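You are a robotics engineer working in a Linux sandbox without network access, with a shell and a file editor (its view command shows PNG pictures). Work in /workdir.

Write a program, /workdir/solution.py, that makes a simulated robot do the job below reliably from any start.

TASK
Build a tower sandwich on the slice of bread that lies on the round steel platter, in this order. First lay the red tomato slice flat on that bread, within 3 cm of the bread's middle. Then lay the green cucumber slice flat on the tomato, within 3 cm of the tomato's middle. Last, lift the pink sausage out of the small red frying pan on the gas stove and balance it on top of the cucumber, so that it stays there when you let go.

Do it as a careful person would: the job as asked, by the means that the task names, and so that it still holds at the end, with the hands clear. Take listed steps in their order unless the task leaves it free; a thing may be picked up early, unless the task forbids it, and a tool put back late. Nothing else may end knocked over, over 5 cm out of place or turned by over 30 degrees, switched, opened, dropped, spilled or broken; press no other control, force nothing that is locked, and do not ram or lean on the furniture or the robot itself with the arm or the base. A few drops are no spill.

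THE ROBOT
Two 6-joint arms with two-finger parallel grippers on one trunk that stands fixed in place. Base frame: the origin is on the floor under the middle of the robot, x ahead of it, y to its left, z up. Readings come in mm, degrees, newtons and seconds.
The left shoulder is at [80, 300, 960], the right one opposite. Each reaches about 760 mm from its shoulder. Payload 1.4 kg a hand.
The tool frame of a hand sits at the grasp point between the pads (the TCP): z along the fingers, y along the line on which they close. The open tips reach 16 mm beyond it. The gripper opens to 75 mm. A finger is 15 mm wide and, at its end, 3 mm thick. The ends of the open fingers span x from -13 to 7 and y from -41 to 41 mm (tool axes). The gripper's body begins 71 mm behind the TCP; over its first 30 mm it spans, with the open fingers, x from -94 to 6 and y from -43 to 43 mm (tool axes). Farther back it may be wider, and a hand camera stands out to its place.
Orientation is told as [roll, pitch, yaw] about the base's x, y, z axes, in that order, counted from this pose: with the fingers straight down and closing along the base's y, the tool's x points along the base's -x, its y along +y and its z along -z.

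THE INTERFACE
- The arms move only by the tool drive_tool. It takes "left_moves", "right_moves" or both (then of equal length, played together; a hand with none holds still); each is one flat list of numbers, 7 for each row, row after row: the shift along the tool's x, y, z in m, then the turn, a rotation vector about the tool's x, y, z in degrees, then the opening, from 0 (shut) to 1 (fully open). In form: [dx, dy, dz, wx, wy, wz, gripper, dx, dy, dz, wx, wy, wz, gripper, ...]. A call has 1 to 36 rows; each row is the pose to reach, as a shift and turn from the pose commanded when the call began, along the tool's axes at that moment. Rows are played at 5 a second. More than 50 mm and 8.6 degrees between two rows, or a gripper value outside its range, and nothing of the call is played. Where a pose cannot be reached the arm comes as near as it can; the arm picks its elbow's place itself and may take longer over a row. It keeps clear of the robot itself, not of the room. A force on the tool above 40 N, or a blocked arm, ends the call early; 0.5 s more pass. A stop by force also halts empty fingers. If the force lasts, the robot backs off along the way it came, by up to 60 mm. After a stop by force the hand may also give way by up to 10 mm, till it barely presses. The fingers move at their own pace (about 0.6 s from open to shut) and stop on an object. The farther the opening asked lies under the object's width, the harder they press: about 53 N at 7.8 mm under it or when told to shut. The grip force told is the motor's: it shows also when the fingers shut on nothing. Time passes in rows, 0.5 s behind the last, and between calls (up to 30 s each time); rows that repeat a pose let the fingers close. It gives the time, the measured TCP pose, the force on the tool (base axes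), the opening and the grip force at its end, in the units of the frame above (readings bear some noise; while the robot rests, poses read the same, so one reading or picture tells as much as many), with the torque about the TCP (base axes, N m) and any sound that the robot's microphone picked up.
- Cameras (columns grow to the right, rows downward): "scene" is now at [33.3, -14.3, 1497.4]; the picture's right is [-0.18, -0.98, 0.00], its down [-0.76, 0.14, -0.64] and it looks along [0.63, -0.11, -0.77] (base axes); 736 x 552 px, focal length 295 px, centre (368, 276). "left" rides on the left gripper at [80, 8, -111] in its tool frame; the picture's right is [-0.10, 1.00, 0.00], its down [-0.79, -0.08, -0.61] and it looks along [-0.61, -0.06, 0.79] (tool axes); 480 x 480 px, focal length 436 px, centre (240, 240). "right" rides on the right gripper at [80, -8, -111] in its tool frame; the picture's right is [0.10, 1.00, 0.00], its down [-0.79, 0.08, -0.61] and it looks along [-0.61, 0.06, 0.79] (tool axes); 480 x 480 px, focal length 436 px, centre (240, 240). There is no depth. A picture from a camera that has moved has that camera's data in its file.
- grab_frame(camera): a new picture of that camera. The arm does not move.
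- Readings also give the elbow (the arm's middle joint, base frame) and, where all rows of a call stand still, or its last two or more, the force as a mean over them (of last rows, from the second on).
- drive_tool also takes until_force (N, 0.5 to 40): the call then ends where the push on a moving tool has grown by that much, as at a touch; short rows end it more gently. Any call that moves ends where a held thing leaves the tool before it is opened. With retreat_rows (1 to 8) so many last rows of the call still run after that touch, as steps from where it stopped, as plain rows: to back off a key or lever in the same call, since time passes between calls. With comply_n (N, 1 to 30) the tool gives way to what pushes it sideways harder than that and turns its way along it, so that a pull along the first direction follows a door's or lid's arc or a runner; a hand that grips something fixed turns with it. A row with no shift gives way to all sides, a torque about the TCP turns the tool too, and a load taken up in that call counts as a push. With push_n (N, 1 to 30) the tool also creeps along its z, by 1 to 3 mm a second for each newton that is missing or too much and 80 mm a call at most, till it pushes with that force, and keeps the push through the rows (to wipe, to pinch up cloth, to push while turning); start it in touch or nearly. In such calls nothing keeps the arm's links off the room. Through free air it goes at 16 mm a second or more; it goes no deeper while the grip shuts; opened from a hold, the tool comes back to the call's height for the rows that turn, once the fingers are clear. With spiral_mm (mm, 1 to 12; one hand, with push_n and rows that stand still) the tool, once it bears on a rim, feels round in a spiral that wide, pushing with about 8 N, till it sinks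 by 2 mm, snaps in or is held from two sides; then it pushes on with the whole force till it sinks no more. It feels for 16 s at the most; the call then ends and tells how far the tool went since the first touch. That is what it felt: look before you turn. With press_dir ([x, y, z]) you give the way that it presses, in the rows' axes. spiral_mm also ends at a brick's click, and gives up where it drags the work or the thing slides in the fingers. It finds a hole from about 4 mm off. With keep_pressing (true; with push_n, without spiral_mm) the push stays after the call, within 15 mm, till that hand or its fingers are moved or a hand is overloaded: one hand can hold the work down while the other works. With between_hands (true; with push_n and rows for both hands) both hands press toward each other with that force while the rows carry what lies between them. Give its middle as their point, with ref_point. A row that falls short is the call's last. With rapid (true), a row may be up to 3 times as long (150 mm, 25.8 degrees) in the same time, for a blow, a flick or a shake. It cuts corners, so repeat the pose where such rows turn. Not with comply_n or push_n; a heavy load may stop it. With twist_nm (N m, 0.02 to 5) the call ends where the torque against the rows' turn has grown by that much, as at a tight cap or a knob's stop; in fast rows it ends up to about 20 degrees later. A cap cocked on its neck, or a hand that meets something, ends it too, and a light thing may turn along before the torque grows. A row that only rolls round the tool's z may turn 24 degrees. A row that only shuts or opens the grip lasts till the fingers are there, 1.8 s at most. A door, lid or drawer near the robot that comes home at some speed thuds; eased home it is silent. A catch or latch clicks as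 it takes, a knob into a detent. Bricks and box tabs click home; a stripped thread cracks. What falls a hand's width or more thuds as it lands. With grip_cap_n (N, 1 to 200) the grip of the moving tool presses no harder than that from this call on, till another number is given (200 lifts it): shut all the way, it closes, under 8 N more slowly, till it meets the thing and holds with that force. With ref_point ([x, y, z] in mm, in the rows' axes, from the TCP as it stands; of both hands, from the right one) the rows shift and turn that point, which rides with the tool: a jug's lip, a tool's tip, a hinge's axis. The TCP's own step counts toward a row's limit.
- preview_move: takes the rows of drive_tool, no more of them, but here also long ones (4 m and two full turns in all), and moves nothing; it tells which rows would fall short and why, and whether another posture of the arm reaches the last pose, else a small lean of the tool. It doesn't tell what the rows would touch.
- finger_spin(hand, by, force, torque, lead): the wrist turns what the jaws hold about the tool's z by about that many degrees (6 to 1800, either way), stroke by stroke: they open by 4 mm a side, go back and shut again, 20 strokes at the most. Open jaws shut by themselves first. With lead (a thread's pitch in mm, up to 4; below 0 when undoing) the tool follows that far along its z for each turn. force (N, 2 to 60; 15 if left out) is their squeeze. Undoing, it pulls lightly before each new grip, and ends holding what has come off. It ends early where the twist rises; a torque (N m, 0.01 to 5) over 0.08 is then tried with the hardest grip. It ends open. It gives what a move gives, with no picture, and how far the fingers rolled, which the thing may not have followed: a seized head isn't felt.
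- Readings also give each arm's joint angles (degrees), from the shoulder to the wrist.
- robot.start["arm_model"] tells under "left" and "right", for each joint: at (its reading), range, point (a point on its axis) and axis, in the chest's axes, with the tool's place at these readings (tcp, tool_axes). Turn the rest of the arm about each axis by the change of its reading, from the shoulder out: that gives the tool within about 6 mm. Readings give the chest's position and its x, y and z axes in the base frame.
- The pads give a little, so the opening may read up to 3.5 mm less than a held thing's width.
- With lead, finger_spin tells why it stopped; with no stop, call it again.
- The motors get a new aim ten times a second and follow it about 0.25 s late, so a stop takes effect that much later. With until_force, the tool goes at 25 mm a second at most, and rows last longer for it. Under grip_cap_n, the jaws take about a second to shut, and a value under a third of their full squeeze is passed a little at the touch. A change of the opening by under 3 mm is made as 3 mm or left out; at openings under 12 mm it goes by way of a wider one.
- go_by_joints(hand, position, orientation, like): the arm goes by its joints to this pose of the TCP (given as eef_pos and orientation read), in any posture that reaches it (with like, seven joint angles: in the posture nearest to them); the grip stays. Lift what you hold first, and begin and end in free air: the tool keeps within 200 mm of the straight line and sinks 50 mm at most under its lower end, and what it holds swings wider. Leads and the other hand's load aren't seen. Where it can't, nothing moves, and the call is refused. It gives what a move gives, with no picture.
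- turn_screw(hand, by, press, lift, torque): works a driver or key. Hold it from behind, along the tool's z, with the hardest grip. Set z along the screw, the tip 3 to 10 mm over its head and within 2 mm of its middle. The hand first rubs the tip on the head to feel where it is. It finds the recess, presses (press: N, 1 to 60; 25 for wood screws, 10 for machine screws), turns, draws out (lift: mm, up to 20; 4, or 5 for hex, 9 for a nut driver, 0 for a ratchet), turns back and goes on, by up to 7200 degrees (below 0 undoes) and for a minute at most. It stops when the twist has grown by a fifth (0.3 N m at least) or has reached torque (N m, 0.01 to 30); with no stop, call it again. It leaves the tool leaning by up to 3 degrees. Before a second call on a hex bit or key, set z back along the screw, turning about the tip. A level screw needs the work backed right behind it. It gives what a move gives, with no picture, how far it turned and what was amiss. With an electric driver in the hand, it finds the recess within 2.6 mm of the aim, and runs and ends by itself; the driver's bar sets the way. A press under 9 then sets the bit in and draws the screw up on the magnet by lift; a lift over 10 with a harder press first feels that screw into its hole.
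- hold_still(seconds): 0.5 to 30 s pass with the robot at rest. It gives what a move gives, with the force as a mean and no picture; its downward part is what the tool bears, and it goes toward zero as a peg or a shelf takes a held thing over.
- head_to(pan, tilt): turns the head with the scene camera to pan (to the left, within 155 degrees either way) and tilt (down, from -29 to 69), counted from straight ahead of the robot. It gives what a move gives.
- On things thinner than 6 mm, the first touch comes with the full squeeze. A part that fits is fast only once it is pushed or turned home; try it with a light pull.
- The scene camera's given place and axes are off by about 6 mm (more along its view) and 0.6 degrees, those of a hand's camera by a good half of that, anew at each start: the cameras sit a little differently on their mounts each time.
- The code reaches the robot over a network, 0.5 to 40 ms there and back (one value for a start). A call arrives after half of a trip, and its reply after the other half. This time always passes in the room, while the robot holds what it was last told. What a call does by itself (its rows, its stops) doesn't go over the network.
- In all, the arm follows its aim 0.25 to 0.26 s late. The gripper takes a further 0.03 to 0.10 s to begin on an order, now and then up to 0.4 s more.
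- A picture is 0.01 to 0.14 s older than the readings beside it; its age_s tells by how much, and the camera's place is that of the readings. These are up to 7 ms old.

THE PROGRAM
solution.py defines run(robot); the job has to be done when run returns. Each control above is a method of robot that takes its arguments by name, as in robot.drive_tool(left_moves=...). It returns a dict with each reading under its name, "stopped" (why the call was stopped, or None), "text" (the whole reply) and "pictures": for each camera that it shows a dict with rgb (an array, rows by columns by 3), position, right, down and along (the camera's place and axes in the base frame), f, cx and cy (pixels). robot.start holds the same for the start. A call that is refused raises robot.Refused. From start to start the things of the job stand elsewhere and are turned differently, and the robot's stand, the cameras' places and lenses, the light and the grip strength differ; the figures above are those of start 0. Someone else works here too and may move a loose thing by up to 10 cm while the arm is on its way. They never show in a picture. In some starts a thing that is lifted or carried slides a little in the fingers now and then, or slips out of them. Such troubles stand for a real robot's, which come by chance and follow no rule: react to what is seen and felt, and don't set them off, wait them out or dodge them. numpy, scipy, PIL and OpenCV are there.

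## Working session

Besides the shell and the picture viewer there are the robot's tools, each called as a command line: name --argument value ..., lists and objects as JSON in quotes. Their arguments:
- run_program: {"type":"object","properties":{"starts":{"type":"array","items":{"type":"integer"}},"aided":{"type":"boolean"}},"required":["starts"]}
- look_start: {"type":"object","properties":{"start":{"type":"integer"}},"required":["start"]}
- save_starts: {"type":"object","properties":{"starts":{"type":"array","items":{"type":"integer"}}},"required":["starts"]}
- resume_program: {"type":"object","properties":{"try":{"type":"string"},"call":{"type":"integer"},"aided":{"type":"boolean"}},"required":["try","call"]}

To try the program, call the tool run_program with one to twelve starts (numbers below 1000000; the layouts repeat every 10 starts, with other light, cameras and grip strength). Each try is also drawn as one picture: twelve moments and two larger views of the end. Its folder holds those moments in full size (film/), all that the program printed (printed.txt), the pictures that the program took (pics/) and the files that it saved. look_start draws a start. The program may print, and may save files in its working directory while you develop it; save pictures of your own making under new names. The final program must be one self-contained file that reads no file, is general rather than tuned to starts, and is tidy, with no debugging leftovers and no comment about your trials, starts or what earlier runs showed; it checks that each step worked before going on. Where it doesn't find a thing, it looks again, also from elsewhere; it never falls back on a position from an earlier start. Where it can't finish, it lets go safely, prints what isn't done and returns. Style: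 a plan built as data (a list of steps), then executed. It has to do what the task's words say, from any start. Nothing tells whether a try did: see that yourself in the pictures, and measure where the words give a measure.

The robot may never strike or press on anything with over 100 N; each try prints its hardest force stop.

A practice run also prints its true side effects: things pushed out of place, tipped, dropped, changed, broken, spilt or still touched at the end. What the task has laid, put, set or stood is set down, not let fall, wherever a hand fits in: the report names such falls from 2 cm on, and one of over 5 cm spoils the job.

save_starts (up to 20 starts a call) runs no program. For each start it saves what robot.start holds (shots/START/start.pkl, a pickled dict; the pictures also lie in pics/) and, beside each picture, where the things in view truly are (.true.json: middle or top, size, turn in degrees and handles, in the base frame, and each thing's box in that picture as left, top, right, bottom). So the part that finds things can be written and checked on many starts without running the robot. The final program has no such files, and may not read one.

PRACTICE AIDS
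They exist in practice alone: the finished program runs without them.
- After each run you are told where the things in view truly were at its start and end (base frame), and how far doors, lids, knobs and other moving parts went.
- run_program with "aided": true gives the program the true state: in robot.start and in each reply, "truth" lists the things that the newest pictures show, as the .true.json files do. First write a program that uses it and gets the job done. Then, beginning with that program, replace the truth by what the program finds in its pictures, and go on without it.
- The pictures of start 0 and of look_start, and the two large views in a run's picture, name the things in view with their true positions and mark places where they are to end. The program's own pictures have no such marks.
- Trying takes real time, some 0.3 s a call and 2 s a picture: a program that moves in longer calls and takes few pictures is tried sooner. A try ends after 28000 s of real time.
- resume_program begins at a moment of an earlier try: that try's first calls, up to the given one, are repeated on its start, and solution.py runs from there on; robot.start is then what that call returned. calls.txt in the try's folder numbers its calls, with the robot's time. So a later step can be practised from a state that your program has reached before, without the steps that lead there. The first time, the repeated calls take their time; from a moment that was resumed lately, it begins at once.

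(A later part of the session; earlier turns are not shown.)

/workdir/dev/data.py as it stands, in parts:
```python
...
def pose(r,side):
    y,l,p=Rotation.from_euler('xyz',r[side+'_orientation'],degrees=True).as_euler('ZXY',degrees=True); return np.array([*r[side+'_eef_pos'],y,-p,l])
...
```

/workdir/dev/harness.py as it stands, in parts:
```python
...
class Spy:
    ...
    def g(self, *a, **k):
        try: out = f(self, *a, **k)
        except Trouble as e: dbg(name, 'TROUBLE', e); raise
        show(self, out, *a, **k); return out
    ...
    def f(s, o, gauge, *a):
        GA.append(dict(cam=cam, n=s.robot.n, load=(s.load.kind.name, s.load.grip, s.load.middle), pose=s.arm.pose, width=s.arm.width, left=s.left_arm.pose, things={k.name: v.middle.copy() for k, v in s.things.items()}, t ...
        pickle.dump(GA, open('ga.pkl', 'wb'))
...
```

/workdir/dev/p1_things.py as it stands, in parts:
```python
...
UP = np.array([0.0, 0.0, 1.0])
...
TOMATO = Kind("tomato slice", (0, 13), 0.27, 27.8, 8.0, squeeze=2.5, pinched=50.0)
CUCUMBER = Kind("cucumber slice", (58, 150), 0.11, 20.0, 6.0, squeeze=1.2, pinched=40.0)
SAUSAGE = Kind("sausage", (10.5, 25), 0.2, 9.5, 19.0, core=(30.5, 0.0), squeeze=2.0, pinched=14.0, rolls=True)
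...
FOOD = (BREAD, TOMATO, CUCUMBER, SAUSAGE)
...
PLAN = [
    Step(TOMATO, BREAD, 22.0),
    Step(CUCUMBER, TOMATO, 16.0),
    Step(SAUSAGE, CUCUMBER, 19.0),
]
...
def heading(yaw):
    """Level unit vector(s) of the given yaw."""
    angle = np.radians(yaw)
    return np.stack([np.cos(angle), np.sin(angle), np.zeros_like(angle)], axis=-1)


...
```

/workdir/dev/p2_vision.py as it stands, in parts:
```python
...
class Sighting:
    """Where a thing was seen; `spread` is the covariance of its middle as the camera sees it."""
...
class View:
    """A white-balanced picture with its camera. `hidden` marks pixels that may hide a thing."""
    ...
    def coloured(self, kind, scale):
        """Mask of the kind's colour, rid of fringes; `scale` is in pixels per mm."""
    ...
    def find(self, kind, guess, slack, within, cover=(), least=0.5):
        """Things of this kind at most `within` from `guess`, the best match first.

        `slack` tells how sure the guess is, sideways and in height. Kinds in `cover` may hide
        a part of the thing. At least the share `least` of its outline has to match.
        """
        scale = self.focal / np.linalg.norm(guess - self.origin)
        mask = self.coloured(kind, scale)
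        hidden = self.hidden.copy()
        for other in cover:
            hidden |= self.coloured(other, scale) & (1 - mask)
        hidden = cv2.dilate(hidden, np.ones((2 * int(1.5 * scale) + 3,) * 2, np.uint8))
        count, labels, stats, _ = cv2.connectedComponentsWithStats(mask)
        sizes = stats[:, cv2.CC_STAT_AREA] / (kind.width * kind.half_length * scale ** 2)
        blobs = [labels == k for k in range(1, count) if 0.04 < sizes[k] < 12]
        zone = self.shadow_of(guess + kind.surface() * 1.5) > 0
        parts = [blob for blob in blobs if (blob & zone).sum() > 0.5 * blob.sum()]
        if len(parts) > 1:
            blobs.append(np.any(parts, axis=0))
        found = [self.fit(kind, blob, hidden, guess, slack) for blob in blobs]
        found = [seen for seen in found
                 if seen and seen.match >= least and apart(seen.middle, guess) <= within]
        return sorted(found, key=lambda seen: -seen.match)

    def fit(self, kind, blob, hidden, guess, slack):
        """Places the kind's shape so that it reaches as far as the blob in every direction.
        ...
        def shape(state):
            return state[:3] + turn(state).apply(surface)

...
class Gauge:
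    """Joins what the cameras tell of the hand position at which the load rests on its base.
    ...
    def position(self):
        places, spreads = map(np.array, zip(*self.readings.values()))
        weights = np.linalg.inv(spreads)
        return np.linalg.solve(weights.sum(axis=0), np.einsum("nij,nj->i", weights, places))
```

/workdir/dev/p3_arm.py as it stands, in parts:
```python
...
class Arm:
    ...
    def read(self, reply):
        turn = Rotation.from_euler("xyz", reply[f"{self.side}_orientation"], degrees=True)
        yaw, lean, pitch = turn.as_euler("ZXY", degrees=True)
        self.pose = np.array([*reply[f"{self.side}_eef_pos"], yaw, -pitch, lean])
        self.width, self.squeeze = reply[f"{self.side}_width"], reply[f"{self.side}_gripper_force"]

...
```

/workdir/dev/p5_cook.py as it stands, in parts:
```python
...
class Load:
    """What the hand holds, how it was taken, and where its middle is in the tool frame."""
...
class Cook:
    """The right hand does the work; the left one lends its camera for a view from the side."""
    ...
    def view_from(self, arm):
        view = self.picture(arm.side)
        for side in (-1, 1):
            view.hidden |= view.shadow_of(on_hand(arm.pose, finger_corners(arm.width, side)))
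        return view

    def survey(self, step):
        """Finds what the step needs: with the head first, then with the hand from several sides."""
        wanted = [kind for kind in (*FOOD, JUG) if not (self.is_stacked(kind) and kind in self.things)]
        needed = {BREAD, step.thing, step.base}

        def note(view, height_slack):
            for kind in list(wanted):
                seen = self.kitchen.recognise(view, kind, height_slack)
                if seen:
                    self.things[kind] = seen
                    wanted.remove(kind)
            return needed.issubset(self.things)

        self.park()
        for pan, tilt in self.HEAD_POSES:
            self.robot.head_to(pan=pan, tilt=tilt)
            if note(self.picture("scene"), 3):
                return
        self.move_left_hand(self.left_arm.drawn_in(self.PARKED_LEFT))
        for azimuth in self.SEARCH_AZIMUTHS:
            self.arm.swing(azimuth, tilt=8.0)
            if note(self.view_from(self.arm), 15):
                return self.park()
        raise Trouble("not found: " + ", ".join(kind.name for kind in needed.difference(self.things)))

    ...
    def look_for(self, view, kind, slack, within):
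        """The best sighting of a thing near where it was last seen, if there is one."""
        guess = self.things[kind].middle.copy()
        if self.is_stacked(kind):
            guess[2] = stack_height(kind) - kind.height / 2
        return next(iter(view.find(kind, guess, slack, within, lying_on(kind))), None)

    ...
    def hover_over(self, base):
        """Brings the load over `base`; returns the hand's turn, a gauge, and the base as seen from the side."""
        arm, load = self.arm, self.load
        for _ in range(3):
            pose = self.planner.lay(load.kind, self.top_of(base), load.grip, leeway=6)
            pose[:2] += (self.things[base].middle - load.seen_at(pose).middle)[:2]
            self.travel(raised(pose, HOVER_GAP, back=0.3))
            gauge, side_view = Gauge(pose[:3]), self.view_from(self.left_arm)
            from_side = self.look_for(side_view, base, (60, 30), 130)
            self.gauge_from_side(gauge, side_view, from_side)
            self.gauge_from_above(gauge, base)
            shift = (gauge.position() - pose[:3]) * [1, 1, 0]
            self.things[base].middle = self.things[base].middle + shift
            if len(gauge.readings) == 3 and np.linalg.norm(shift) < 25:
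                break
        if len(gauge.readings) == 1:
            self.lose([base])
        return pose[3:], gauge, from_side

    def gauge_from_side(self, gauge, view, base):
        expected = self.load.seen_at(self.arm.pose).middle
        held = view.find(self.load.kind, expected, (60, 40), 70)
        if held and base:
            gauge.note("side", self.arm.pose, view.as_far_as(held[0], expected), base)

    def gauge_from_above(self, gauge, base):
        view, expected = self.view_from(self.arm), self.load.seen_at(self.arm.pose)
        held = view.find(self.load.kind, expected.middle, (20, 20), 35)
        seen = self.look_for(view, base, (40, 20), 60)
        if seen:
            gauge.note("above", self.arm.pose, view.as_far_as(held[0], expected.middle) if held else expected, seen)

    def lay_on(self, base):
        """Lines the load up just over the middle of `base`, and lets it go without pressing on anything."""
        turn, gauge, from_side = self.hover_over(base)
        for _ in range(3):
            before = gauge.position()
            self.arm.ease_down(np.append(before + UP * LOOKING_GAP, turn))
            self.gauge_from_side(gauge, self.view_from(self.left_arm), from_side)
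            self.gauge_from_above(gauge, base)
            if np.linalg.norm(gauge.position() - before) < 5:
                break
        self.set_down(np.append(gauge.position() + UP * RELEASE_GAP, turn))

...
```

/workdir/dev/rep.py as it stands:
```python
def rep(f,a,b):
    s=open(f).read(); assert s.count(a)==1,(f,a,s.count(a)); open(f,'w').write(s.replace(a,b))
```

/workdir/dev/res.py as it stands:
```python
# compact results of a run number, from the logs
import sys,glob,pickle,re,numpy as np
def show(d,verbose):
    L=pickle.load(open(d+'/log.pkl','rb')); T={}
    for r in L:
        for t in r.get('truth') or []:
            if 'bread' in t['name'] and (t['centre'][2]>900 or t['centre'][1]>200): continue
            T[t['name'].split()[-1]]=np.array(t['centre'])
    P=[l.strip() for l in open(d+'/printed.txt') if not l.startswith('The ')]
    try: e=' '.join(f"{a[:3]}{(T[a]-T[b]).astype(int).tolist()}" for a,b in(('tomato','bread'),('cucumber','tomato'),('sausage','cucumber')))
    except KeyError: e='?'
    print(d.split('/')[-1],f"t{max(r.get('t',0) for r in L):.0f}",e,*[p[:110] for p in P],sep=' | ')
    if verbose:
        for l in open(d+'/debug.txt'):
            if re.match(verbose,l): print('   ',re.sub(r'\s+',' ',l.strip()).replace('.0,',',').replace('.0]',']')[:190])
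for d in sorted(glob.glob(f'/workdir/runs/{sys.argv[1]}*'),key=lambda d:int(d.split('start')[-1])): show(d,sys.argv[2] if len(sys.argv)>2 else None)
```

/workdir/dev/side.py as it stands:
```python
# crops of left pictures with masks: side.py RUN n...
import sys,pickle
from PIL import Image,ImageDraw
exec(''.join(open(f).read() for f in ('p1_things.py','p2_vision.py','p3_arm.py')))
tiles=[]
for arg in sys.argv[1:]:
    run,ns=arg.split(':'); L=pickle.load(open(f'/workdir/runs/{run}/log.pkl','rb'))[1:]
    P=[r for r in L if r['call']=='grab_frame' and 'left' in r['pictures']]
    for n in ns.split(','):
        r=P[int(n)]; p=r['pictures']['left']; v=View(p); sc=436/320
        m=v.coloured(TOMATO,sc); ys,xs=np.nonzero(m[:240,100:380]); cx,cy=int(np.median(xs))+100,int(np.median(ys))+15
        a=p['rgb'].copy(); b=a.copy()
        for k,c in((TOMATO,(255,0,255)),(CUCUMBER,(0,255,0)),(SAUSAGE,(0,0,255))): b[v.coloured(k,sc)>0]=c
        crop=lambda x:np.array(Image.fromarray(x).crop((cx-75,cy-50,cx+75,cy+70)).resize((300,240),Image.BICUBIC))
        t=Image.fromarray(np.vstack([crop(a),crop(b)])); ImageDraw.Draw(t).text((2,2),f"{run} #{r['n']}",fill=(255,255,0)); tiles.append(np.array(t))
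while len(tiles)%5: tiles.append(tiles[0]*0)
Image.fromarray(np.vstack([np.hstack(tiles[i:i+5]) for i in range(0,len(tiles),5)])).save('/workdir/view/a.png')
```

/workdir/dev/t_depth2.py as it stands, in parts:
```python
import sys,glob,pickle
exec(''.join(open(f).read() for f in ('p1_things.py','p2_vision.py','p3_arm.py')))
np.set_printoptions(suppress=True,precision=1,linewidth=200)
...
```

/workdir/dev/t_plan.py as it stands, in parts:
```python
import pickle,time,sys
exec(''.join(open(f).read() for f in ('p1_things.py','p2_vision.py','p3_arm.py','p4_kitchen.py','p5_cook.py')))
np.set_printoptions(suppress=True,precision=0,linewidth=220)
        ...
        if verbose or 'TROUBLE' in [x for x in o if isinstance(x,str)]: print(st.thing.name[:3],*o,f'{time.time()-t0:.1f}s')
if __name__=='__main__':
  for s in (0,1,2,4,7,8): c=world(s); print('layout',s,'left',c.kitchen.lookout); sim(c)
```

```bash
cd /workdir/dev; cat > rel.py <<'E'
# each sausage release: rel.py RUN
import sys,glob,pickle,numpy as np
def T(r): return {t['name'].split()[-1][:3]:t for t in r.get('truth') or [] if not('bread' in t['name'] and (t['centre'][2]>900 or t['centre'][1]>200))}
def pit(t,h):
    c=np.array(t['corners']); e=max([c[1]-c[0],c[2]-c[1]],key=np.linalg.norm); l=e*np.sign(e@h); return np.degrees(np.arcsin(l[2]/np.linalg.norm(l)))
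for d in sorted(glob.glob(f'/workdir/runs/{sys.argv[1]}*'),key=lambda d:int(d.split('start')[-1])):
    L=[r for r in pickle.load(open(d+'/log.pkl','rb'))[1:] if r['call']=='drive_tool']
    for i in range(1,len(L)-4):
        a,b=L[i-1],L[i]
        if 6<a['right_width']<20 and b['right_width']>a['right_width']+2 and a['right_gripper_force']>0.6 and all(k in T(a) for k in('sau','cuc')) and a['right_eef_pos'][1]>-150 and a['right_eef_pos'][2]<900:
            y=np.radians(a['right_orientation'][2]); y=np.arctan2(*(__import__('scipy.spatial.transform',fromlist=['x']).Rotation.from_euler('xyz',a['right_orientation'],degrees=True).as_matrix()[:2,1]*[-1,1])); B=np.array([[np.cos(y),np.sin(y),0],[-np.sin(y),np.cos(y),0],[0,0,1]])
            c0=np.array(T(a)['cuc']['centre']); f=lambda r,k:('%d,%d,%d'%tuple((B@(np.array(T(r)[k]['centre'])-c0)-[0,0,13*(k=='sau')]).round())) if k in T(r) else '?'
            print(d.split('/')[-1],f"#{b['n']} tilt{-np.degrees(np.arcsin(np.sin(np.radians(a['right_orientation'][1])))):.0f} w{a['right_width']} g{a['right_gripper_force']} pit{pit(T(a)['sau'],B[0]):.0f} top{T(a)['sau']['top_z']-T(a)['sau']['centre'][2]:.0f} fwd{(B@(np.array(T(a)['sau']['centre'])-a['right_eef_pos']))[0]:.0f} tom({f(a,'tom')}) sau",' > '.join(f(r,'sau') for r in (a,b,L[i+1],L[i+2],L[i+4])),'| cuc',f(b,'cuc'),f(L[i+4],'cuc'))
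E
python3 rel.py 020; python3 rel.py 021
```

```text
020_start0 #172 tilt55 w11.3 g3.6 pit-4 top17 fwd28 tom(-2,1,-7) sau 3,1,2 > 0,-2,1 > 0,-3,0 > 1,-4,0 > 0,-5,0 | cuc -2,1,0 -2,1,0
020_start1 #140 tilt54 w11.5 g3.4 pit1 top16 fwd9 tom(0,0,-7) sau 2,1,4 > 1,1,0 > 1,1,0 > 1,1,0 > 1,1,0 | cuc 0,0,-1 0,0,-1
020_start3 #142 tilt30 w11.3 g3.2 pit-6 top17 fwd19 tom(3,-1,-7) sau 4,-2,7 > 2,-3,0 > 2,-6,-1 > 2,-8,-1 > 2,-8,-1 | cuc -5,-1,-1 -5,-1,-1
020_start6 #177 tilt49 w11.5 g3.7 pit0 top16 fwd13 tom(0,-3,-7) sau 1,1,5 > 0,0,0 > 0,0,0 > 0,0,0 > 0,0,0 | cuc -1,0,-1 -1,0,-1
020_start8 #153 tilt22 w9.2 g4.2 pit1 top17 fwd-4 tom(-2,0,-7) sau 3,1,10 > 5,-1,0 > 5,-2,-1 > 5,-5,-1 > 6,-6,-1 | cuc 4,0,-1 4,0,-1
020_start9 #146 tilt31 w9.0 g5.5 pit-5 top19 fwd18 tom(3,-1,-7) sau 2,-4,5 > -1,-6,-1 > -1,-10,-1 > -3,-28,-8 > -15,-74,-23 | cuc -9,1,-1 -9,1,0
021_start0 #165 tilt57 w13.6 g2.6 pit-2 top15 fwd14 tom(-1,-2,-7) sau 3,1,3 > 2,1,0 > 2,1,0 > 2,1,0 > 2,1,0 | cuc -4,0,-1 -4,0,-1
021_start3 #143 tilt31 w13.9 g2.1 pit-4 top14 fwd14 tom(1,-1,-7) sau 4,1,9 > 4,-2,0 > 4,-3,0 > 4,-5,-1 > 3,-6,-1 | cuc 0,0,-1 0,0,-1
021_start4 #160 tilt61 w16.3 g1.4 pit-4 top14 fwd20 tom(1,1,-7) sau -14,0,6 > -21,-1,-2 > -23,-2,-2 > -22,-5,-2 > -22,-5,-2 | cuc 0,0,0 0,0,0
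021_start4 #211 tilt29 w17.4 g1.3 pit2 top14 fwd16 tom(-49,-1,5) sau 9,5,15 > 7,4,2 > 7,4,2 > 7,4,2 > 7,4,2 | cuc 1,0,1 1,0,1
021_start5 #189 tilt62 w16.2 g1.0 pit0 top13 fwd5 tom(1,1,-7) sau 21,-4,4 > 26,-6,-4 > 26,-7,-5 > 26,-9,-5 > 26,-9,-5 | cuc -2,0,-1 -2,0,-1
021_start5 #239 tilt23 w14.8 g1.3 pit6 top16 fwd-29 tom(14,-5,-6) sau 0,-3,4 > 5,0,0 > 5,0,0 > 5,0,0 > 5,0,0 | cuc 3,1,0 3,1,0
021_start5 #332 tilt17 w8.8 g18.9 pit-4 top16 fwd11 tom(61,12,2) sau -11,13,-6 > -11,17,-6 > -12,17,-6 > -12,16,-6 > -12,16,-6 | cuc 0,-3,-1 0,-5,-1
021_start8 #150 tilt22 w13.3 g2.3 pit-1 top14 fwd-3 tom(-2,0,-7) sau 4,2,11 > 4,0,0 > 4,-2,0 > 4,-6,-1 > 4,-6,-1 | cuc 0,0,-1 0,0,-1
021_start9 #148 tilt30 w14.0 g1.7 pit-7 top15 fwd14 tom(4,-3,-7) sau 2,1,6 > 0,-1,-1 > 1,-2,-1 > 1,-4,-1 > 0,-6,-1 | cuc -9,1,-1 -9,1,-1
021_start102 #137 tilt33 w15.5 g1.4 pit2 top13 fwd1 tom(6,1,-7) sau 1,1,7 > 2,1,0 > 1,0,0 > 1,0,0 > 1,0,0 | cuc 0,0,-1 0,0,-1
021_start107 #131 tilt45 w13.6 g1.2 pit-10 top16 fwd14 tom(2,1,-7) sau 0,-3,5 > -4,-4,0 > -4,-6,-1 > -4,-9,-1 > -4,-10,-1 | cuc -6,0,-1 -6,0,-1
```

```bash
cd /workdir/dev; python3 res.py 021 'GAUGE sau|PINCH sau' | cut -c1-110 | grep -v "^021_start\(4\|5\)xx" | head -60
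```

```text
021_start0 | t219 | tom[5, 3, 10] cuc[-3, 0, 7] sau[4, 4, 14]
    PINCH sau True 17.2 1.8 moved [0. 0. 0.]
    GAUGE sau side gap34 m1.0/0.9 this [ 3.7 1. -0.4] all [4.1 3.5 1.2]
    GAUGE sau above gap34 m0.7/1.0 this [12.3 3.1 -5.9] all [ 3.8 1.3 -1.4]
    GAUGE sau side gap14 m0.9/0.9 this [ 2.3 -0.3 -0.4] all [ 2.7 1.3 -0. ]
    GAUGE sau above gap14 m0.7/1.0 this [15.2 0.9 -5. ] all [ 2.6 -0.4 -1.2]
021_start3 | t191 | tom[-7, 2, 10] cuc[-2, 0, 7] sau[6, -2, 13]
    PINCH sau True 13.9 2.3 moved [-1. -2. 1.]
    GAUGE sau side gap29 m1.0/0.7 this [ -3.9 -17.7 -7.5] all [ -1.6 -10.8 -4.3]
    GAUGE sau above gap29 m1.0/1.0 this [10.5 1.3 0.9] all [4.8 1.1 2.8]
    GAUGE sau side gap16 m1.0/0.7 this [ -4.3 -18. -7.3] all [4. 0.6 2.5]
    GAUGE sau above gap16 m1.0/1.0 this [ 9.4 -0.5 0.6] all [ 3.9 -0.3 2.6]
021_start4 | t476 | tom[-4, 12, 11] cuc[-14, 48, -4] sau[-6, 5, 14] | Trouble with the sausage: the sausage is
    PINCH sau True 16.3 1.7 moved [3. 3. 1.]
    GAUGE sau side gap18 m0.8/0.9 this [-16.9 -16.2 -6.8] all [-18.8 -22.8 -10.9]
    GAUGE sau above gap18 m0.9/0.8 this [ 5.5 2. -0.6] all [-10.5 0.7 1.3]
    GAUGE sau side gap14 m0.8/0.6 this [-18.3 -12.6 -8.2] all [-20.1 -18.2 -11.7]
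    GAUGE sau above gap14 m1.0/1.0 this [ 8.3 1.7 -0.4] all [-13.3 0.4 -1.7]
    GAUGE sau side gap14 m0.8/0.6 this [-17.7 -12.8 -7.9] all [-12.5 0.7 -1. ]
    GAUGE sau above gap14 m0.7/1.0 this [ 9. 4.2 -0.6] all [-11.6 3. -0. ]
    PINCH sau True 17.4 1.5 moved [ 4. 6. -4.]
    GAUGE sau side gap50 m0.7/0.9 this [-14.6 13.8 10.8] all [-14.7 12.5 10.6]
    GAUGE sau above gap50 m0.8/0.5 this [16.8 0.5 3.9] all [-8.3 2. 10.9]
    GAUGE sau side gap50 m0.9/0.9 this [23.2 9.2 17.1] all [19.8 8.8 14.6]
    GAUGE sau above gap50 m1.0/0.6 this [15.7 -2.9 5. ] all [11.1 3.7 9. ]
    GAUGE sau side gap21 m0.9/0.9 this [21.6 6.7 16.7] all [10. 4.4 8.3]
    GAUGE sau above gap21 m0.8/0.6 this [16. -1.8 2.8] all [9.1 3.3 7.5]
021_start5 | t546 | tom[-3, 3, 11] cuc[-59, -22, -3] sau[-13, 20, 8] | Trouble with the tomato slice: the toma
    PINCH sau True 16.2 1.6 moved [-2. -1. 1.]
    GAUGE sau side gap8 m1.0/0.8 this [ -5.4 -42.1 -17.5] all [ -5.6 -43.6 -18.7]
    GAUGE sau above gap8 m0.8/0.9 this [21.3 1.6 -1.9] all [ 3.2 -0.5 -0.5]
    GAUGE sau side gap12 m0.6/0.8 this [ 12. -46.8 -13.4] all [20.3 1. -1. ]
    GAUGE sau above gap12 m0.8/1.0 this [23.5 1. -2.2] all [20.3 -0.8 -0.6]
    GAUGE sau side gap14 m1.0/0.8 this [ -7.2 -39.4 -17.5] all [ 2.3 -0.1 -0.4]
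    GAUGE sau above gap14 m1.0/0.9 this [18.5 -2.3 -2.2] all [ 2. -3.9 -1.2]
    GAUGE sau side gap8 m0.7/0.8 this [ 12.7 -46.1 -13.4] all [19.7 -3. -1.5]
    GAUGE sau above gap8 m0.7/0.9 this [23.7 1.7 -3. ] all [20.5 -1.1 -0.1]
    PINCH sau True 18.6 1.3 moved [-2. 0. -3.]
    GAUGE sau side gap19 m0.7/0.9 this [ 1.9 -30.9 -10.7] all [ 4.1 -22.8 -6.9]
    GAUGE sau above gap19 m1.0/0.8 this [-2.1 0.4 -6. ] all [ 2.2 -2.2 -3.8]
    GAUGE sau side gap10 m0.7/0.9 this [ 1.3 -31.5 -11.7] all [ 2.4 -2.8 -4.1]
    GAUGE sau above gap10 m1.0/0.6 this [-3.8 -1.6 -4.2] all [ 1.9 -3.4 -5.1]
021_start8 | t199 | tom[0, 1, 10] cuc[1, 2, 7] sau[7, 0, 13]
    PINCH sau True 17.0 1.8 moved [0. 0. 1.]
    GAUGE sau side gap26 m1.0/0.9 this [-14.4 -19.6 -9.5] all [-12.8 -17.1 -8.3]
    GAUGE sau above gap26 m0.9/0.8 this [13.2 2.3 -1.6] all [3.1 2.1 4.2]
    GAUGE sau side gap18 m1.0/0.9 this [-14.2 -20.6 -9.6] all [3.1 0.9 4. ]
    GAUGE sau above gap18 m0.9/0.9 this [ 8.6 -1.4 3.9] all [ 3.6 -0. 4.7]
021_start9 | t204 | tom[0, 3, 10] cuc[-12, -7, 7] sau[11, 2, 13]
    PINCH sau True 14.0 2.2 moved [3. 3. 1.]
    GAUGE sau side gap28 m1.0/1.0 this [-0.5 -5.3 -2.1] all [-1.4 -7.8 -3.4]
    GAUGE sau above gap28 m1.0/0.9 this [10.5 2.2 -1.7] all [3.6 1.8 1.6]
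    GAUGE sau side gap16 m1.0/1.0 this [-0.7 -4.1 -1.9] all [2.7 2.5 1.4]
    GAUGE sau above gap16 m0.9/0.9 this [10.1 1.3 -3.9] all [2.1 0.8 0.6]
021_start102 | t211 | tom[3, 1, 10] cuc[-4, -5, 7] sau[1, 1, 14] | Trouble with the tomato slice: stopped in r
    PINCH sau True 15.7 1.8 moved [-2. -2. 1.]
    GAUGE sau side gap28 m1.0/0.8 this [-2. -8. -3.4] all [-2.2 -8.8 -3.9]
    GAUGE sau above gap28 m0.6/1.0 this [8.7 2.5 1.6] all [3. 2.7 2.4]
    GAUGE sau side gap18 m1.0/0.8 this [-2.4 -7.5 -2.8] all [2.2 3.2 2.8]
    GAUGE sau above gap18 m1.0/1.0 this [ 6. -0.7 0. ] all [ 1.2 -0.5 1.6]
```

```bash
cd /workdir/dev; python3 - <<'E'
import pickle
for s in (4,5,0):
    G=pickle.load(open(f'/workdir/runs/021_start{s}/ga.pkl','rb'))
    print(s,[(g['cam'][0],g['n']) for g in G if g['load'][0]=='sausage'])
    L=pickle.load(open(f'/workdir/runs/021_start{s}/log.pkl','rb'))[1:]
    print([r['n'] for r in L if r['call']=='grab_frame' and 'left' in r['pictures']])
E
```

```text
4 [('s', 143), ('a', 144), ('s', 146), ('a', 147), ('s', 155), ('a', 156), ('s', 197), ('a', 198), ('s', 200), ('a', 201), ('s', 204), ('a', 205)]
[34, 44, 87, 90, 99, 143, 146, 155, 197, 200, 204]
5 [('s', 166), ('a', 167), ('s', 169), ('a', 170), ('s', 178), ('a', 179), ('s', 181), ('a', 182), ('s', 225), ('a', 226), ('s', 231), ('a', 232)]
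[31, 40, 79, 88, 166, 169, 178, 181, 225, 231]
0 [('s', 148), ('a', 149), ('s', 158), ('a', 159)]
[38, 41, 44, 55, 93, 96, 99, 108, 148, 158]
```

```bash
cd /workdir/dev; python3 side.py 021_start4:5,6,7 021_start5:4,5,6,7 021_start0:8,9 021_start9:-1
```

```text
(no output)
```

View /workdir/view/a.png

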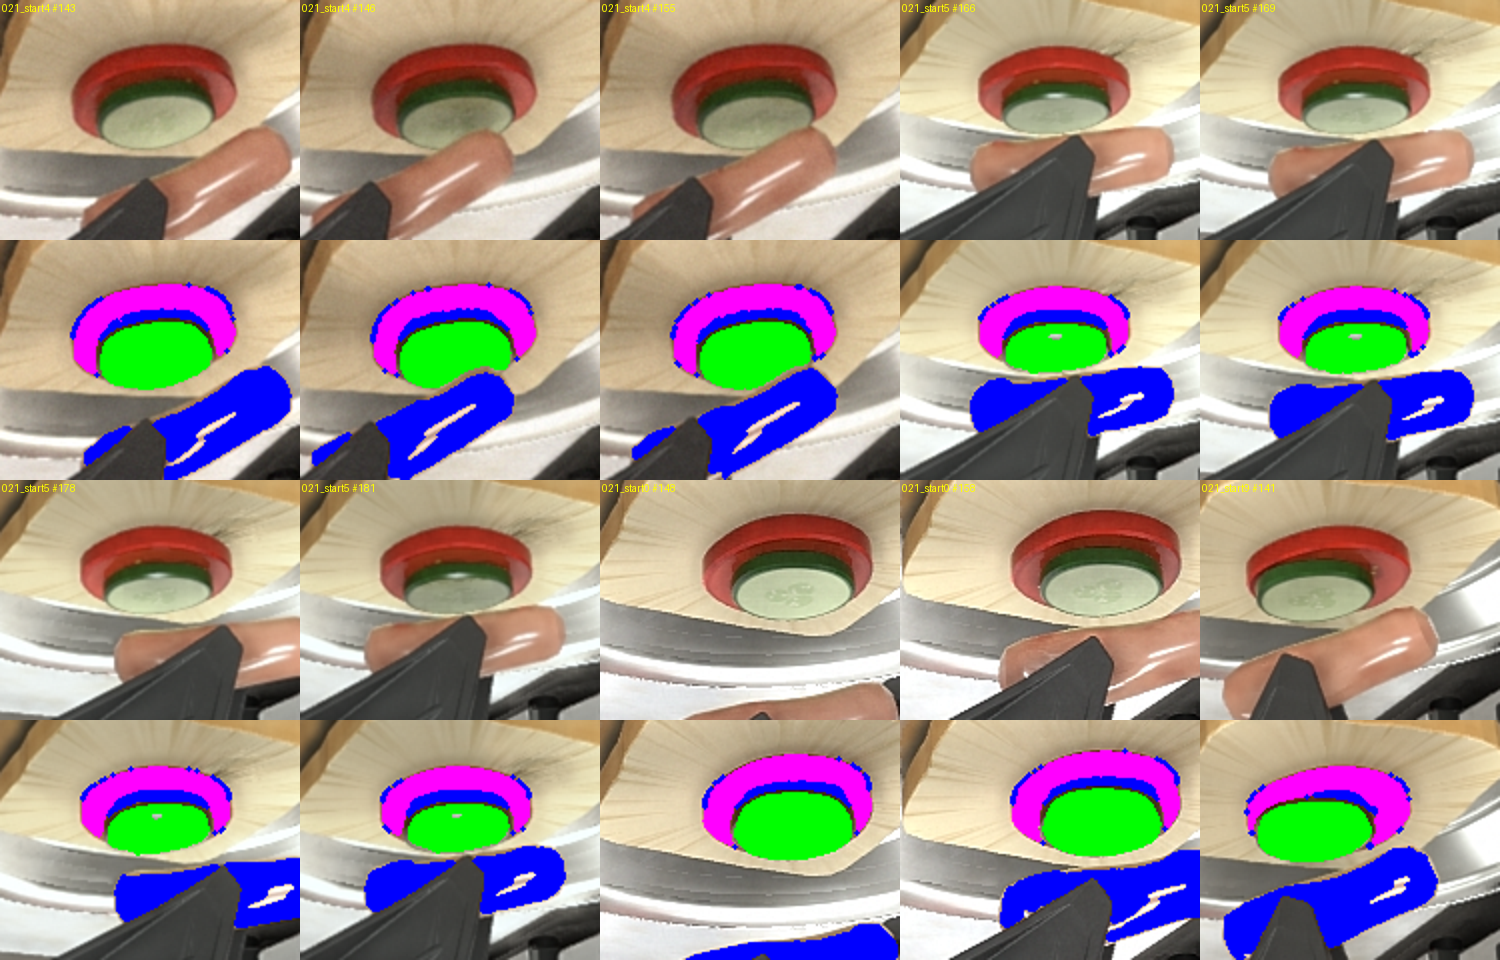

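```bash
cd /workdir/dev; cat > t_gauge.py <<'E'
# replays the gauge on logged pictures: t_gauge.py KIND RUN...
import sys,glob,pickle,types
from multiprocessing import Pool
exec(''.join(open(f).read() for f in ('p1_things.py','p2_vision.py','p3_arm.py','p4_kitchen.py','p5_cook.py')))
np.set_printoptions(suppress=True,precision=0,linewidth=200)
K={k.name:k for k in FOOD}; REST={TOMATO:10.5,CUCUMBER:7,SAUSAGE:13.5}
def one(d):
    L=pickle.load(open(d+'/log.pkl','rb')); G=pickle.load(open(d+'/ga.pkl','rb')); out=[]
    pics={r['n']:r for r in L[1:] if r['call']=='grab_frame'}
    class R:
        start=L[0]
        def grab_frame(s,camera): return pics[max(n for n in pics if n<=s.n and camera in pics[n]['pictures'])]
    r=R(); c=Cook(r); gid=None
    for g in G:
        kind=K[g['load'][0]]
        if not kind.name.startswith(sys.argv[1]): continue
        base=FOOD[FOOD.index(kind)-1]; tr=g['truth']
        if np.hypot(*(tr[base.name]-tr['bread'])[:2])>30: continue
        r.n=g['n']; c.arm.pose,c.arm.width,c.left_arm.pose=g['pose'],g['width'],g['left']
        c.load=Load(kind,g['load'][1],g['load'][2],g['width']); c.done=set(PLAN[:FOOD.index(kind)-1])
        c.things.clear(); c.things.update({K[k]:Sighting(K[k],v.copy()) for k,v in g['things'].items() if k in K})
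        new=gid!=(g['gauge'],tuple(g['guess']))
        if new: gid=(g['gauge'],tuple(g['guess'])); gauge=Gauge(g['guess'])
        before=gauge.readings.get(g['cam'])
        if g['cam']=='side':
            v=c.side_picture() if hasattr(c,'side_picture') else c.view_from(c.left_arm)
            if new: fs=c.look_for(v,base,(60,30),130)
            c.gauge_from_side(gauge,v,fs)
        else: c.gauge_from_above(gauge,base); v=c.view_from(c.arm)
        h=g['pose']; B=np.array([heading(h[3]),heading(h[3]+90),UP]); true=h[:3]+tr[base.name]+UP*REST[kind]-tr[kind.name]
        now=gauge.readings.get(g['cam']); e=None
        if now is not before:
            e=now[0]-true; ray=tr[base.name]-v.origin; ray/=np.linalg.norm(ray); side=np.cross(ray,UP); side/=np.linalg.norm(side); e=np.array([e@side,e@np.cross(side,ray),e@ray])
        out.append((d.split('/')[-1],g['n'],g['cam'],h[2]-true[2],h[4],e,B@(gauge.position()-true),new))
    return out
if __name__=='__main__':
    D=[d for a in sys.argv[2:] if a[0]!='-' for d in sorted(glob.glob(f'/workdir/runs/{a}*'),key=lambda d:int(d.split('start')[-1])) if glob.glob(d+'/ga.pkl')]
    with Pool(4) as p: res=p.map(one,D)
    f=lambda e:'--' if e is None else '%.0f,%.0f,%.0f'%tuple(e)
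    E={'side':[],'above':[]}; F=[]
    for o in res:
        if not o: continue
        if '-q' not in sys.argv: print(o[0][0],f't{o[0][4]:.0f}',' '.join(('| ' if x[7] else '')+f"{x[2][0]}[{f(x[5])}]"+(f"=({f(x[6])})" if x[2]=='above' else '') for x in o))
        for x in o:
            if x[5] is not None: E[x[2]].append(x[5])
            if x[2]=='above' and x[3]<24: F.append(x[6])
    np.set_printoptions(precision=1)
    for k,v in (*E.items(),('all',F)): v=np.array(v); print(k,len(v),'mean',v.mean(0),'sd',v.std(0),'max',np.abs(v).max(0))
E
nproc; time python3 t_gauge.py sau 020 021
python3 - <<'E'
import pickle
exec(''.join(open('/workdir/dev/'+f).read() for f in ('p1_things.py','p2_vision.py')))
for run,n in (('021_start4',143),('021_start5',166),('021_start0',158),('021_start9',141),('021_start8',None),('021_start3',None),('021_start107',None),('021_start102',None),('020_start1',None),('020_start6',None)):
    L=pickle.load(open(f'/workdir/runs/{run}/log.pkl','rb'))[1:]
    r=[r for r in L if r['call']=='grab_frame' and 'left' in r['pictures'] and (n is None or r['n']==n)][-1]; v=View(r['pictures']['left'])
    m=v.coloured(SAUSAGE,1.36); c,l,st,ce=cv2.connectedComponentsWithStats(m); o=np.argsort(-st[1:,4])[:3]+1
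    print(run,[(int(st[k,4]),np.percentile(v.saturation[l==k],[5,50,95]).round(2).tolist()) for k in o], 'finger',np.percentile(v.value[l.shape[0]//2-20:l.shape[0]//2+20,150:230],[20,50]).round(2))
E
```

```text
2
020_start0 t55 | s[2,-4,-7] a[--]=(-1,1,-6) | s[-2,-1,-7] a[-5,-9,44]=(2,0,-4) s[1,-3,-4] a[--]=(2,2,-5)
020_start1 t55 | s[-4,1,7] a[-0,-2,8]=(4,-0,-1) s[-3,1,5] a[-1,-4,4]=(2,-0,-1)
020_start3 t30 | s[-3,1,19] a[2,8,8]=(4,-0,2) s[-2,1,18] a[2,5,10]=(3,-2,1)
020_start6 t49 | s[-1,1,17] a[-2,4,12]=(2,1,1) s[-1,2,18] a[-2,-0,12]=(2,-0,0)
020_start8 t22 | s[2,4,29] a[2,10,4]=(4,0,5) s[1,4,29] a[3,9,8]=(3,-1,4)
020_start9 t31 | s[-1,1,11] a[5,2,12]=(1,-4,-1) s[-2,1,9] a[4,4,14]=(3,-3,1)
021_start0 t57 | s[-4,-1,-1] a[-2,-2,14]=(4,1,-1) s[-2,-0,0] a[-0,-3,16]=(3,-0,-1)
021_start3 t31 | s[-2,1,20] a[0,7,8]=(5,1,3) s[-2,1,20] a[1,6,7]=(4,-0,3)
021_start4 t61 | s[12,3,21] a[-2,1,6]=(-11,1,1) | s[14,0,19] a[-2,1,8]=(-13,0,-2) s[13,1,19] a[-4,1,9]=(-12,3,-0)
021_start5 t61 | s[-2,1,46] a[-3,3,21]=(3,-0,-0) s[-21,6,45] a[-2,4,23]=(20,-1,-1) s[-0,1,44] a[1,3,19]=(2,-4,-1) s[-21,5,45] a[-2,2,24]=(21,-1,-0) | s[-10,3,31] a[-0,-5,4]=(2,-2,-4) s[-9,2,32] a[2,-5,1]=(2,-3,-5)
021_start8 t23 | s[3,3,26] a[-1,9,10]=(3,2,4) s[2,3,27] a[2,9,3]=(4,-0,5)
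021_start9 t31 | s[-1,0,6] a[-1,5,9]=(4,2,2) s[-1,0,5] a[-1,3,11]=(2,1,1)
021_start102 t33 | s[-1,0,9] a[-1,7,6]=(3,3,2) s[-0,1,8] a[1,3,5]=(1,-0,2)
021_start107 t45 | s[0,3,23] a[2,2,12]=(0,-2,1) s[0,2,24] a[2,0,14]=(-0,-3,-1)
side 34 mean [-1.3  1.3 18. ] sd [ 6.8  1.9 14.5] max [21.   5.8 45.9]
above 32 mean [-0.   2.3 11.4] sd [2.2 4.6 8.1] max [ 4.8 10.4 44.1]
all 24 mean [ 2.  -0.7 -0.1] sd [7.3 1.6 2.6] max [20.5  3.9  5.4]
021_start4 [(1882, [0.24, 0.38, 0.45]), (258, [0.76, 0.82, 0.86]), (170, [0.25, 0.37, 0.44])] finger [0.14 0.18]
021_start5 [(1068, [0.23, 0.38, 0.44]), (676, [0.27, 0.42, 0.49]), (405, [0.21, 0.27, 0.4])] finger [0.18 0.23]
021_start0 [(2513, [0.25, 0.37, 0.44]), (275, [0.73, 0.82, 0.88]), (46, [0.31, 0.48, 0.67])] finger [0.15 0.25]
021_start9 [(2457, [0.27, 0.39, 0.43]), (1316, [0.21, 0.27, 0.36]), (270, [0.21, 0.26, 0.34])] finger [0.24 0.45]
021_start8 [(2644, [0.28, 0.4, 0.45]), (1088, [0.22, 0.31, 0.47]), (257, [0.75, 0.81, 0.84])] finger [0.23 0.39]
021_start3 [(2390, [0.25, 0.38, 0.43]), (995, [0.21, 0.26, 0.36]), (212, [0.21, 0.26, 0.39])] finger [0.26 0.51]
021_start107 [(2111, [0.25, 0.37, 0.43]), (337, [0.21, 0.26, 0.42]), (234, [0.65, 0.78, 0.81])] finger [0.3  0.34]
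021_start102 [(2340, [0.27, 0.38, 0.43]), (977, [0.21, 0.27, 0.31]), (318, [0.5, 0.79, 0.83])] finger [0.25 0.47]
020_start1 [(2466, [0.25, 0.39, 0.44]), (575, [0.21, 0.27, 0.42]), (312, [0.22, 0.26, 0.3])] finger [0.2  0.23]
020_start6 [(2602, [0.27, 0.39, 0.43]), (791, [0.25, 0.31, 0.48]), (233, [0.77, 0.82, 0.86])] finger [0.13 0.17]
real	0m4.961s
user	0m8.933s
sys	0m0.367s
```

```bash
cd /workdir/dev; cp p2_vision.py p2_bak.txt; python3 - <<'E'
from rep import rep
rep('p2_vision.py','''        if len(parts) > 1:
            blobs.append(np.any(parts, axis=0))
        found = [self.fit(kind, blob, hidden, guess, slack) for blob in blobs]
''','''        if len(parts) > 1:
            blobs.append(np.any(parts, axis=0))
        found = [self.fit(kind, blob, hidden, guess, slack) for blob in blobs]
''')
rep('p2_vision.py','''        count, labels, stats, _ = cv2.connectedComponentsWithStats(mask)
        sizes = stats[:, cv2.CC_STAT_AREA] / (kind.width * kind.half_length * scale ** 2)
        blobs = [labels == k for k in range(1, count) if 0.04 < sizes[k] < 12]
''','''        bridges = cv2.morphologyEx(mask, cv2.MORPH_CLOSE, np.ones((int(24 * scale) | 1,) * 2, np.uint8)) & hidden
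        count, labels = cv2.connectedComponents(mask | bridges)
        labels *= mask
        sizes = np.bincount(labels.ravel(), minlength=count) / (kind.width * kind.half_length * scale ** 2)
        blobs = [labels == k for k in range(1, count) if 0.04 < sizes[k] < 12]
''')
rep('p5_cook.py','''    def survey(self, step):''','''    def side_picture(self):
        """The left hand's view, in which the dark fingers of the working hand may hide things."""
        view = self.view_from(self.left_arm)
        view.hidden |= (view.value < 0.38) & (view.saturation < 0.25)
        return view

    def survey(self, step):''')
rep('p5_cook.py','gauge, side_view = Gauge(pose[:3]), self.view_from(self.left_arm)','gauge, side_view = Gauge(pose[:3]), self.side_picture()')
rep('p5_cook.py','self.gauge_from_side(gauge, self.view_from(self.left_arm), from_side)','self.gauge_from_side(gauge, self.side_picture(), from_side)')
E
python3 t_gauge.py sau 020 021;  python3 t_gauge.py tom 020 021 -q;  python3 t_gauge.py cuc 020 021 -q; cp p2_vision.py p2_new.txt; cp p2_bak.txt p2_vision.py; echo old find; python3 t_gauge.py sau 020 021 -q;  python3 t_gauge.py tom 020 021 -q;  python3 t_gauge.py cuc 020 021 -q; cp p2_new.txt p2_vision.py
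```

```text
020_start0 t55 | s[3,2,-8] a[--]=(-9,-0,-4) | s[--] a[-5,-9,44]=(28,6,-14) s[--] a[--]=(26,5,-12)
020_start1 t55 | s[-4,1,9] a[-0,-2,8]=(3,-0,-1) s[-3,1,7] a[-1,-4,4]=(2,-0,-1)
020_start3 t30 | s[-3,2,22] a[2,8,8]=(4,-0,2) s[-2,1,20] a[2,5,10]=(3,-2,2)
020_start6 t49 | s[-0,2,17] a[-2,4,12]=(2,1,1) s[-1,2,18] a[-2,-0,12]=(2,-0,0)
020_start8 t22 | s[2,4,29] a[-2,4,5]=(0,2,3) s[1,4,29] a[-2,3,9]=(0,1,2)
020_start9 t31 | s[-1,2,10] a[5,2,12]=(1,-4,-0) s[-2,1,8] a[4,4,14]=(3,-3,1)
021_start0 t57 | s[-4,-1,-3] a[-2,-2,14]=(4,1,-2) s[-2,0,-2] a[-0,-3,16]=(2,-0,-1)
021_start3 t31 | s[-2,1,20] a[0,7,8]=(5,1,3) s[-2,1,20] a[1,6,7]=(4,-0,3)
021_start4 t61 | s[2,2,9] a[-2,1,6]=(-1,1,1) | s[--] a[-2,1,8]=(8,2,-5) s[--] a[-4,1,9]=(9,4,-2)
021_start5 t61 | s[-2,2,46] a[-3,3,21]=(3,-1,-0) s[-2,2,45] a[-2,4,23]=(3,-1,-0) s[-1,2,44] a[1,3,19]=(3,-4,-1) s[-2,2,44] a[-2,2,24]=(2,-2,-0) | s[4,3,31] a[-0,-5,4]=(-5,-1,-1) s[-2,-1,32] a[2,-5,1]=(-1,-2,-5)
021_start8 t23 | s[2,3,26] a[-4,2,12]=(-0,2,1) s[2,3,27] a[-2,1,4]=(-1,1,1)
021_start9 t31 | s[-2,1,5] a[-1,5,9]=(4,2,2) s[-1,0,5] a[-1,3,11]=(2,1,1)
021_start102 t33 | s[-0,1,9] a[--]=(-3,-9,-4) s[-0,2,8] a[1,3,5]=(1,-1,2)
021_start107 t45 | s[--] a[2,2,12]=(17,-1,-6) s[--] a[2,0,14]=(17,-1,-8)
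side 28 mean [-0.7  1.6 18.8] sd [ 1.9  1.2 14.7] max [ 4.1  4.3 45.8]
above 31 mean [-0.5  1.3 11.7] sd [2.3 3.7 8.1] max [ 4.8  9.  44.1]
all 24 mean [ 5.2  0.1 -1.7] sd [8.2 2.3 4.3] max [27.9  6.2 13.5]
side 37 mean [ 7.1 -0.9 -5.7] sd [21.9 10.1 24.9] max [76.  25.4 89.5]
above 38 mean [-0.6  2.1  5.1] sd [1.9 1.6 3.1] max [ 4.7  5.3 13.1]
all 15 mean [-4.   3.3  2.1] sd [16.8  6.3 13.1] max [49.5 20.8 35.2]
side 12 mean [ 0.2 -0.1  3.2] sd [ 1.7  1.  11.1] max [ 3.4  2.  18.2]
above 43 mean [-0.8  0.2 -0.1] sd [1.2 1.7 3.6] max [3.4 3.2 7.3]
all 15 mean [ 0.1  0.5 -1.5] sd [1.2 0.8 1.3] max [1.8 1.8 4.3]
old find
side 30 mean [-0.3  1.2 19.1] sd [ 2.2  2.  14.3] max [ 5.5  5.  45.8]
above 32 mean [-0.   2.3 11.4] sd [2.2 4.6 8.1] max [ 4.8 10.4 44.1]
all 24 mean [ 4.  -0.1 -1. ] sd [7.5 2.4 4.4] max [27.9  6.2 13.5]
side 38 mean [ 0.1 -1.2  0.6] sd [ 3.   2.8 25. ] max [ 7.2 12.  89.9]
above 38 mean [-0.6  2.1  5.1] sd [1.8 1.6 3.3] max [ 4.5  5.5 14.2]
all 15 mean [ 1.4  0.9 -0.9] sd [2.3 1.9 2.8] max [5.3 5.  8.8]
side 10 mean [ 0.  -0.1  3.7] sd [ 1.5  0.9 10.5] max [ 2.7  2.  18.2]
above 43 mean [-0.8  0.1 -0.1] sd [1.1 1.6 3.6] max [3.4 3.2 7. ]
all 15 mean [ 0.   0.3 -1.6] sd [1.2 0.9 1.3] max [1.8 1.8 4.3]
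```

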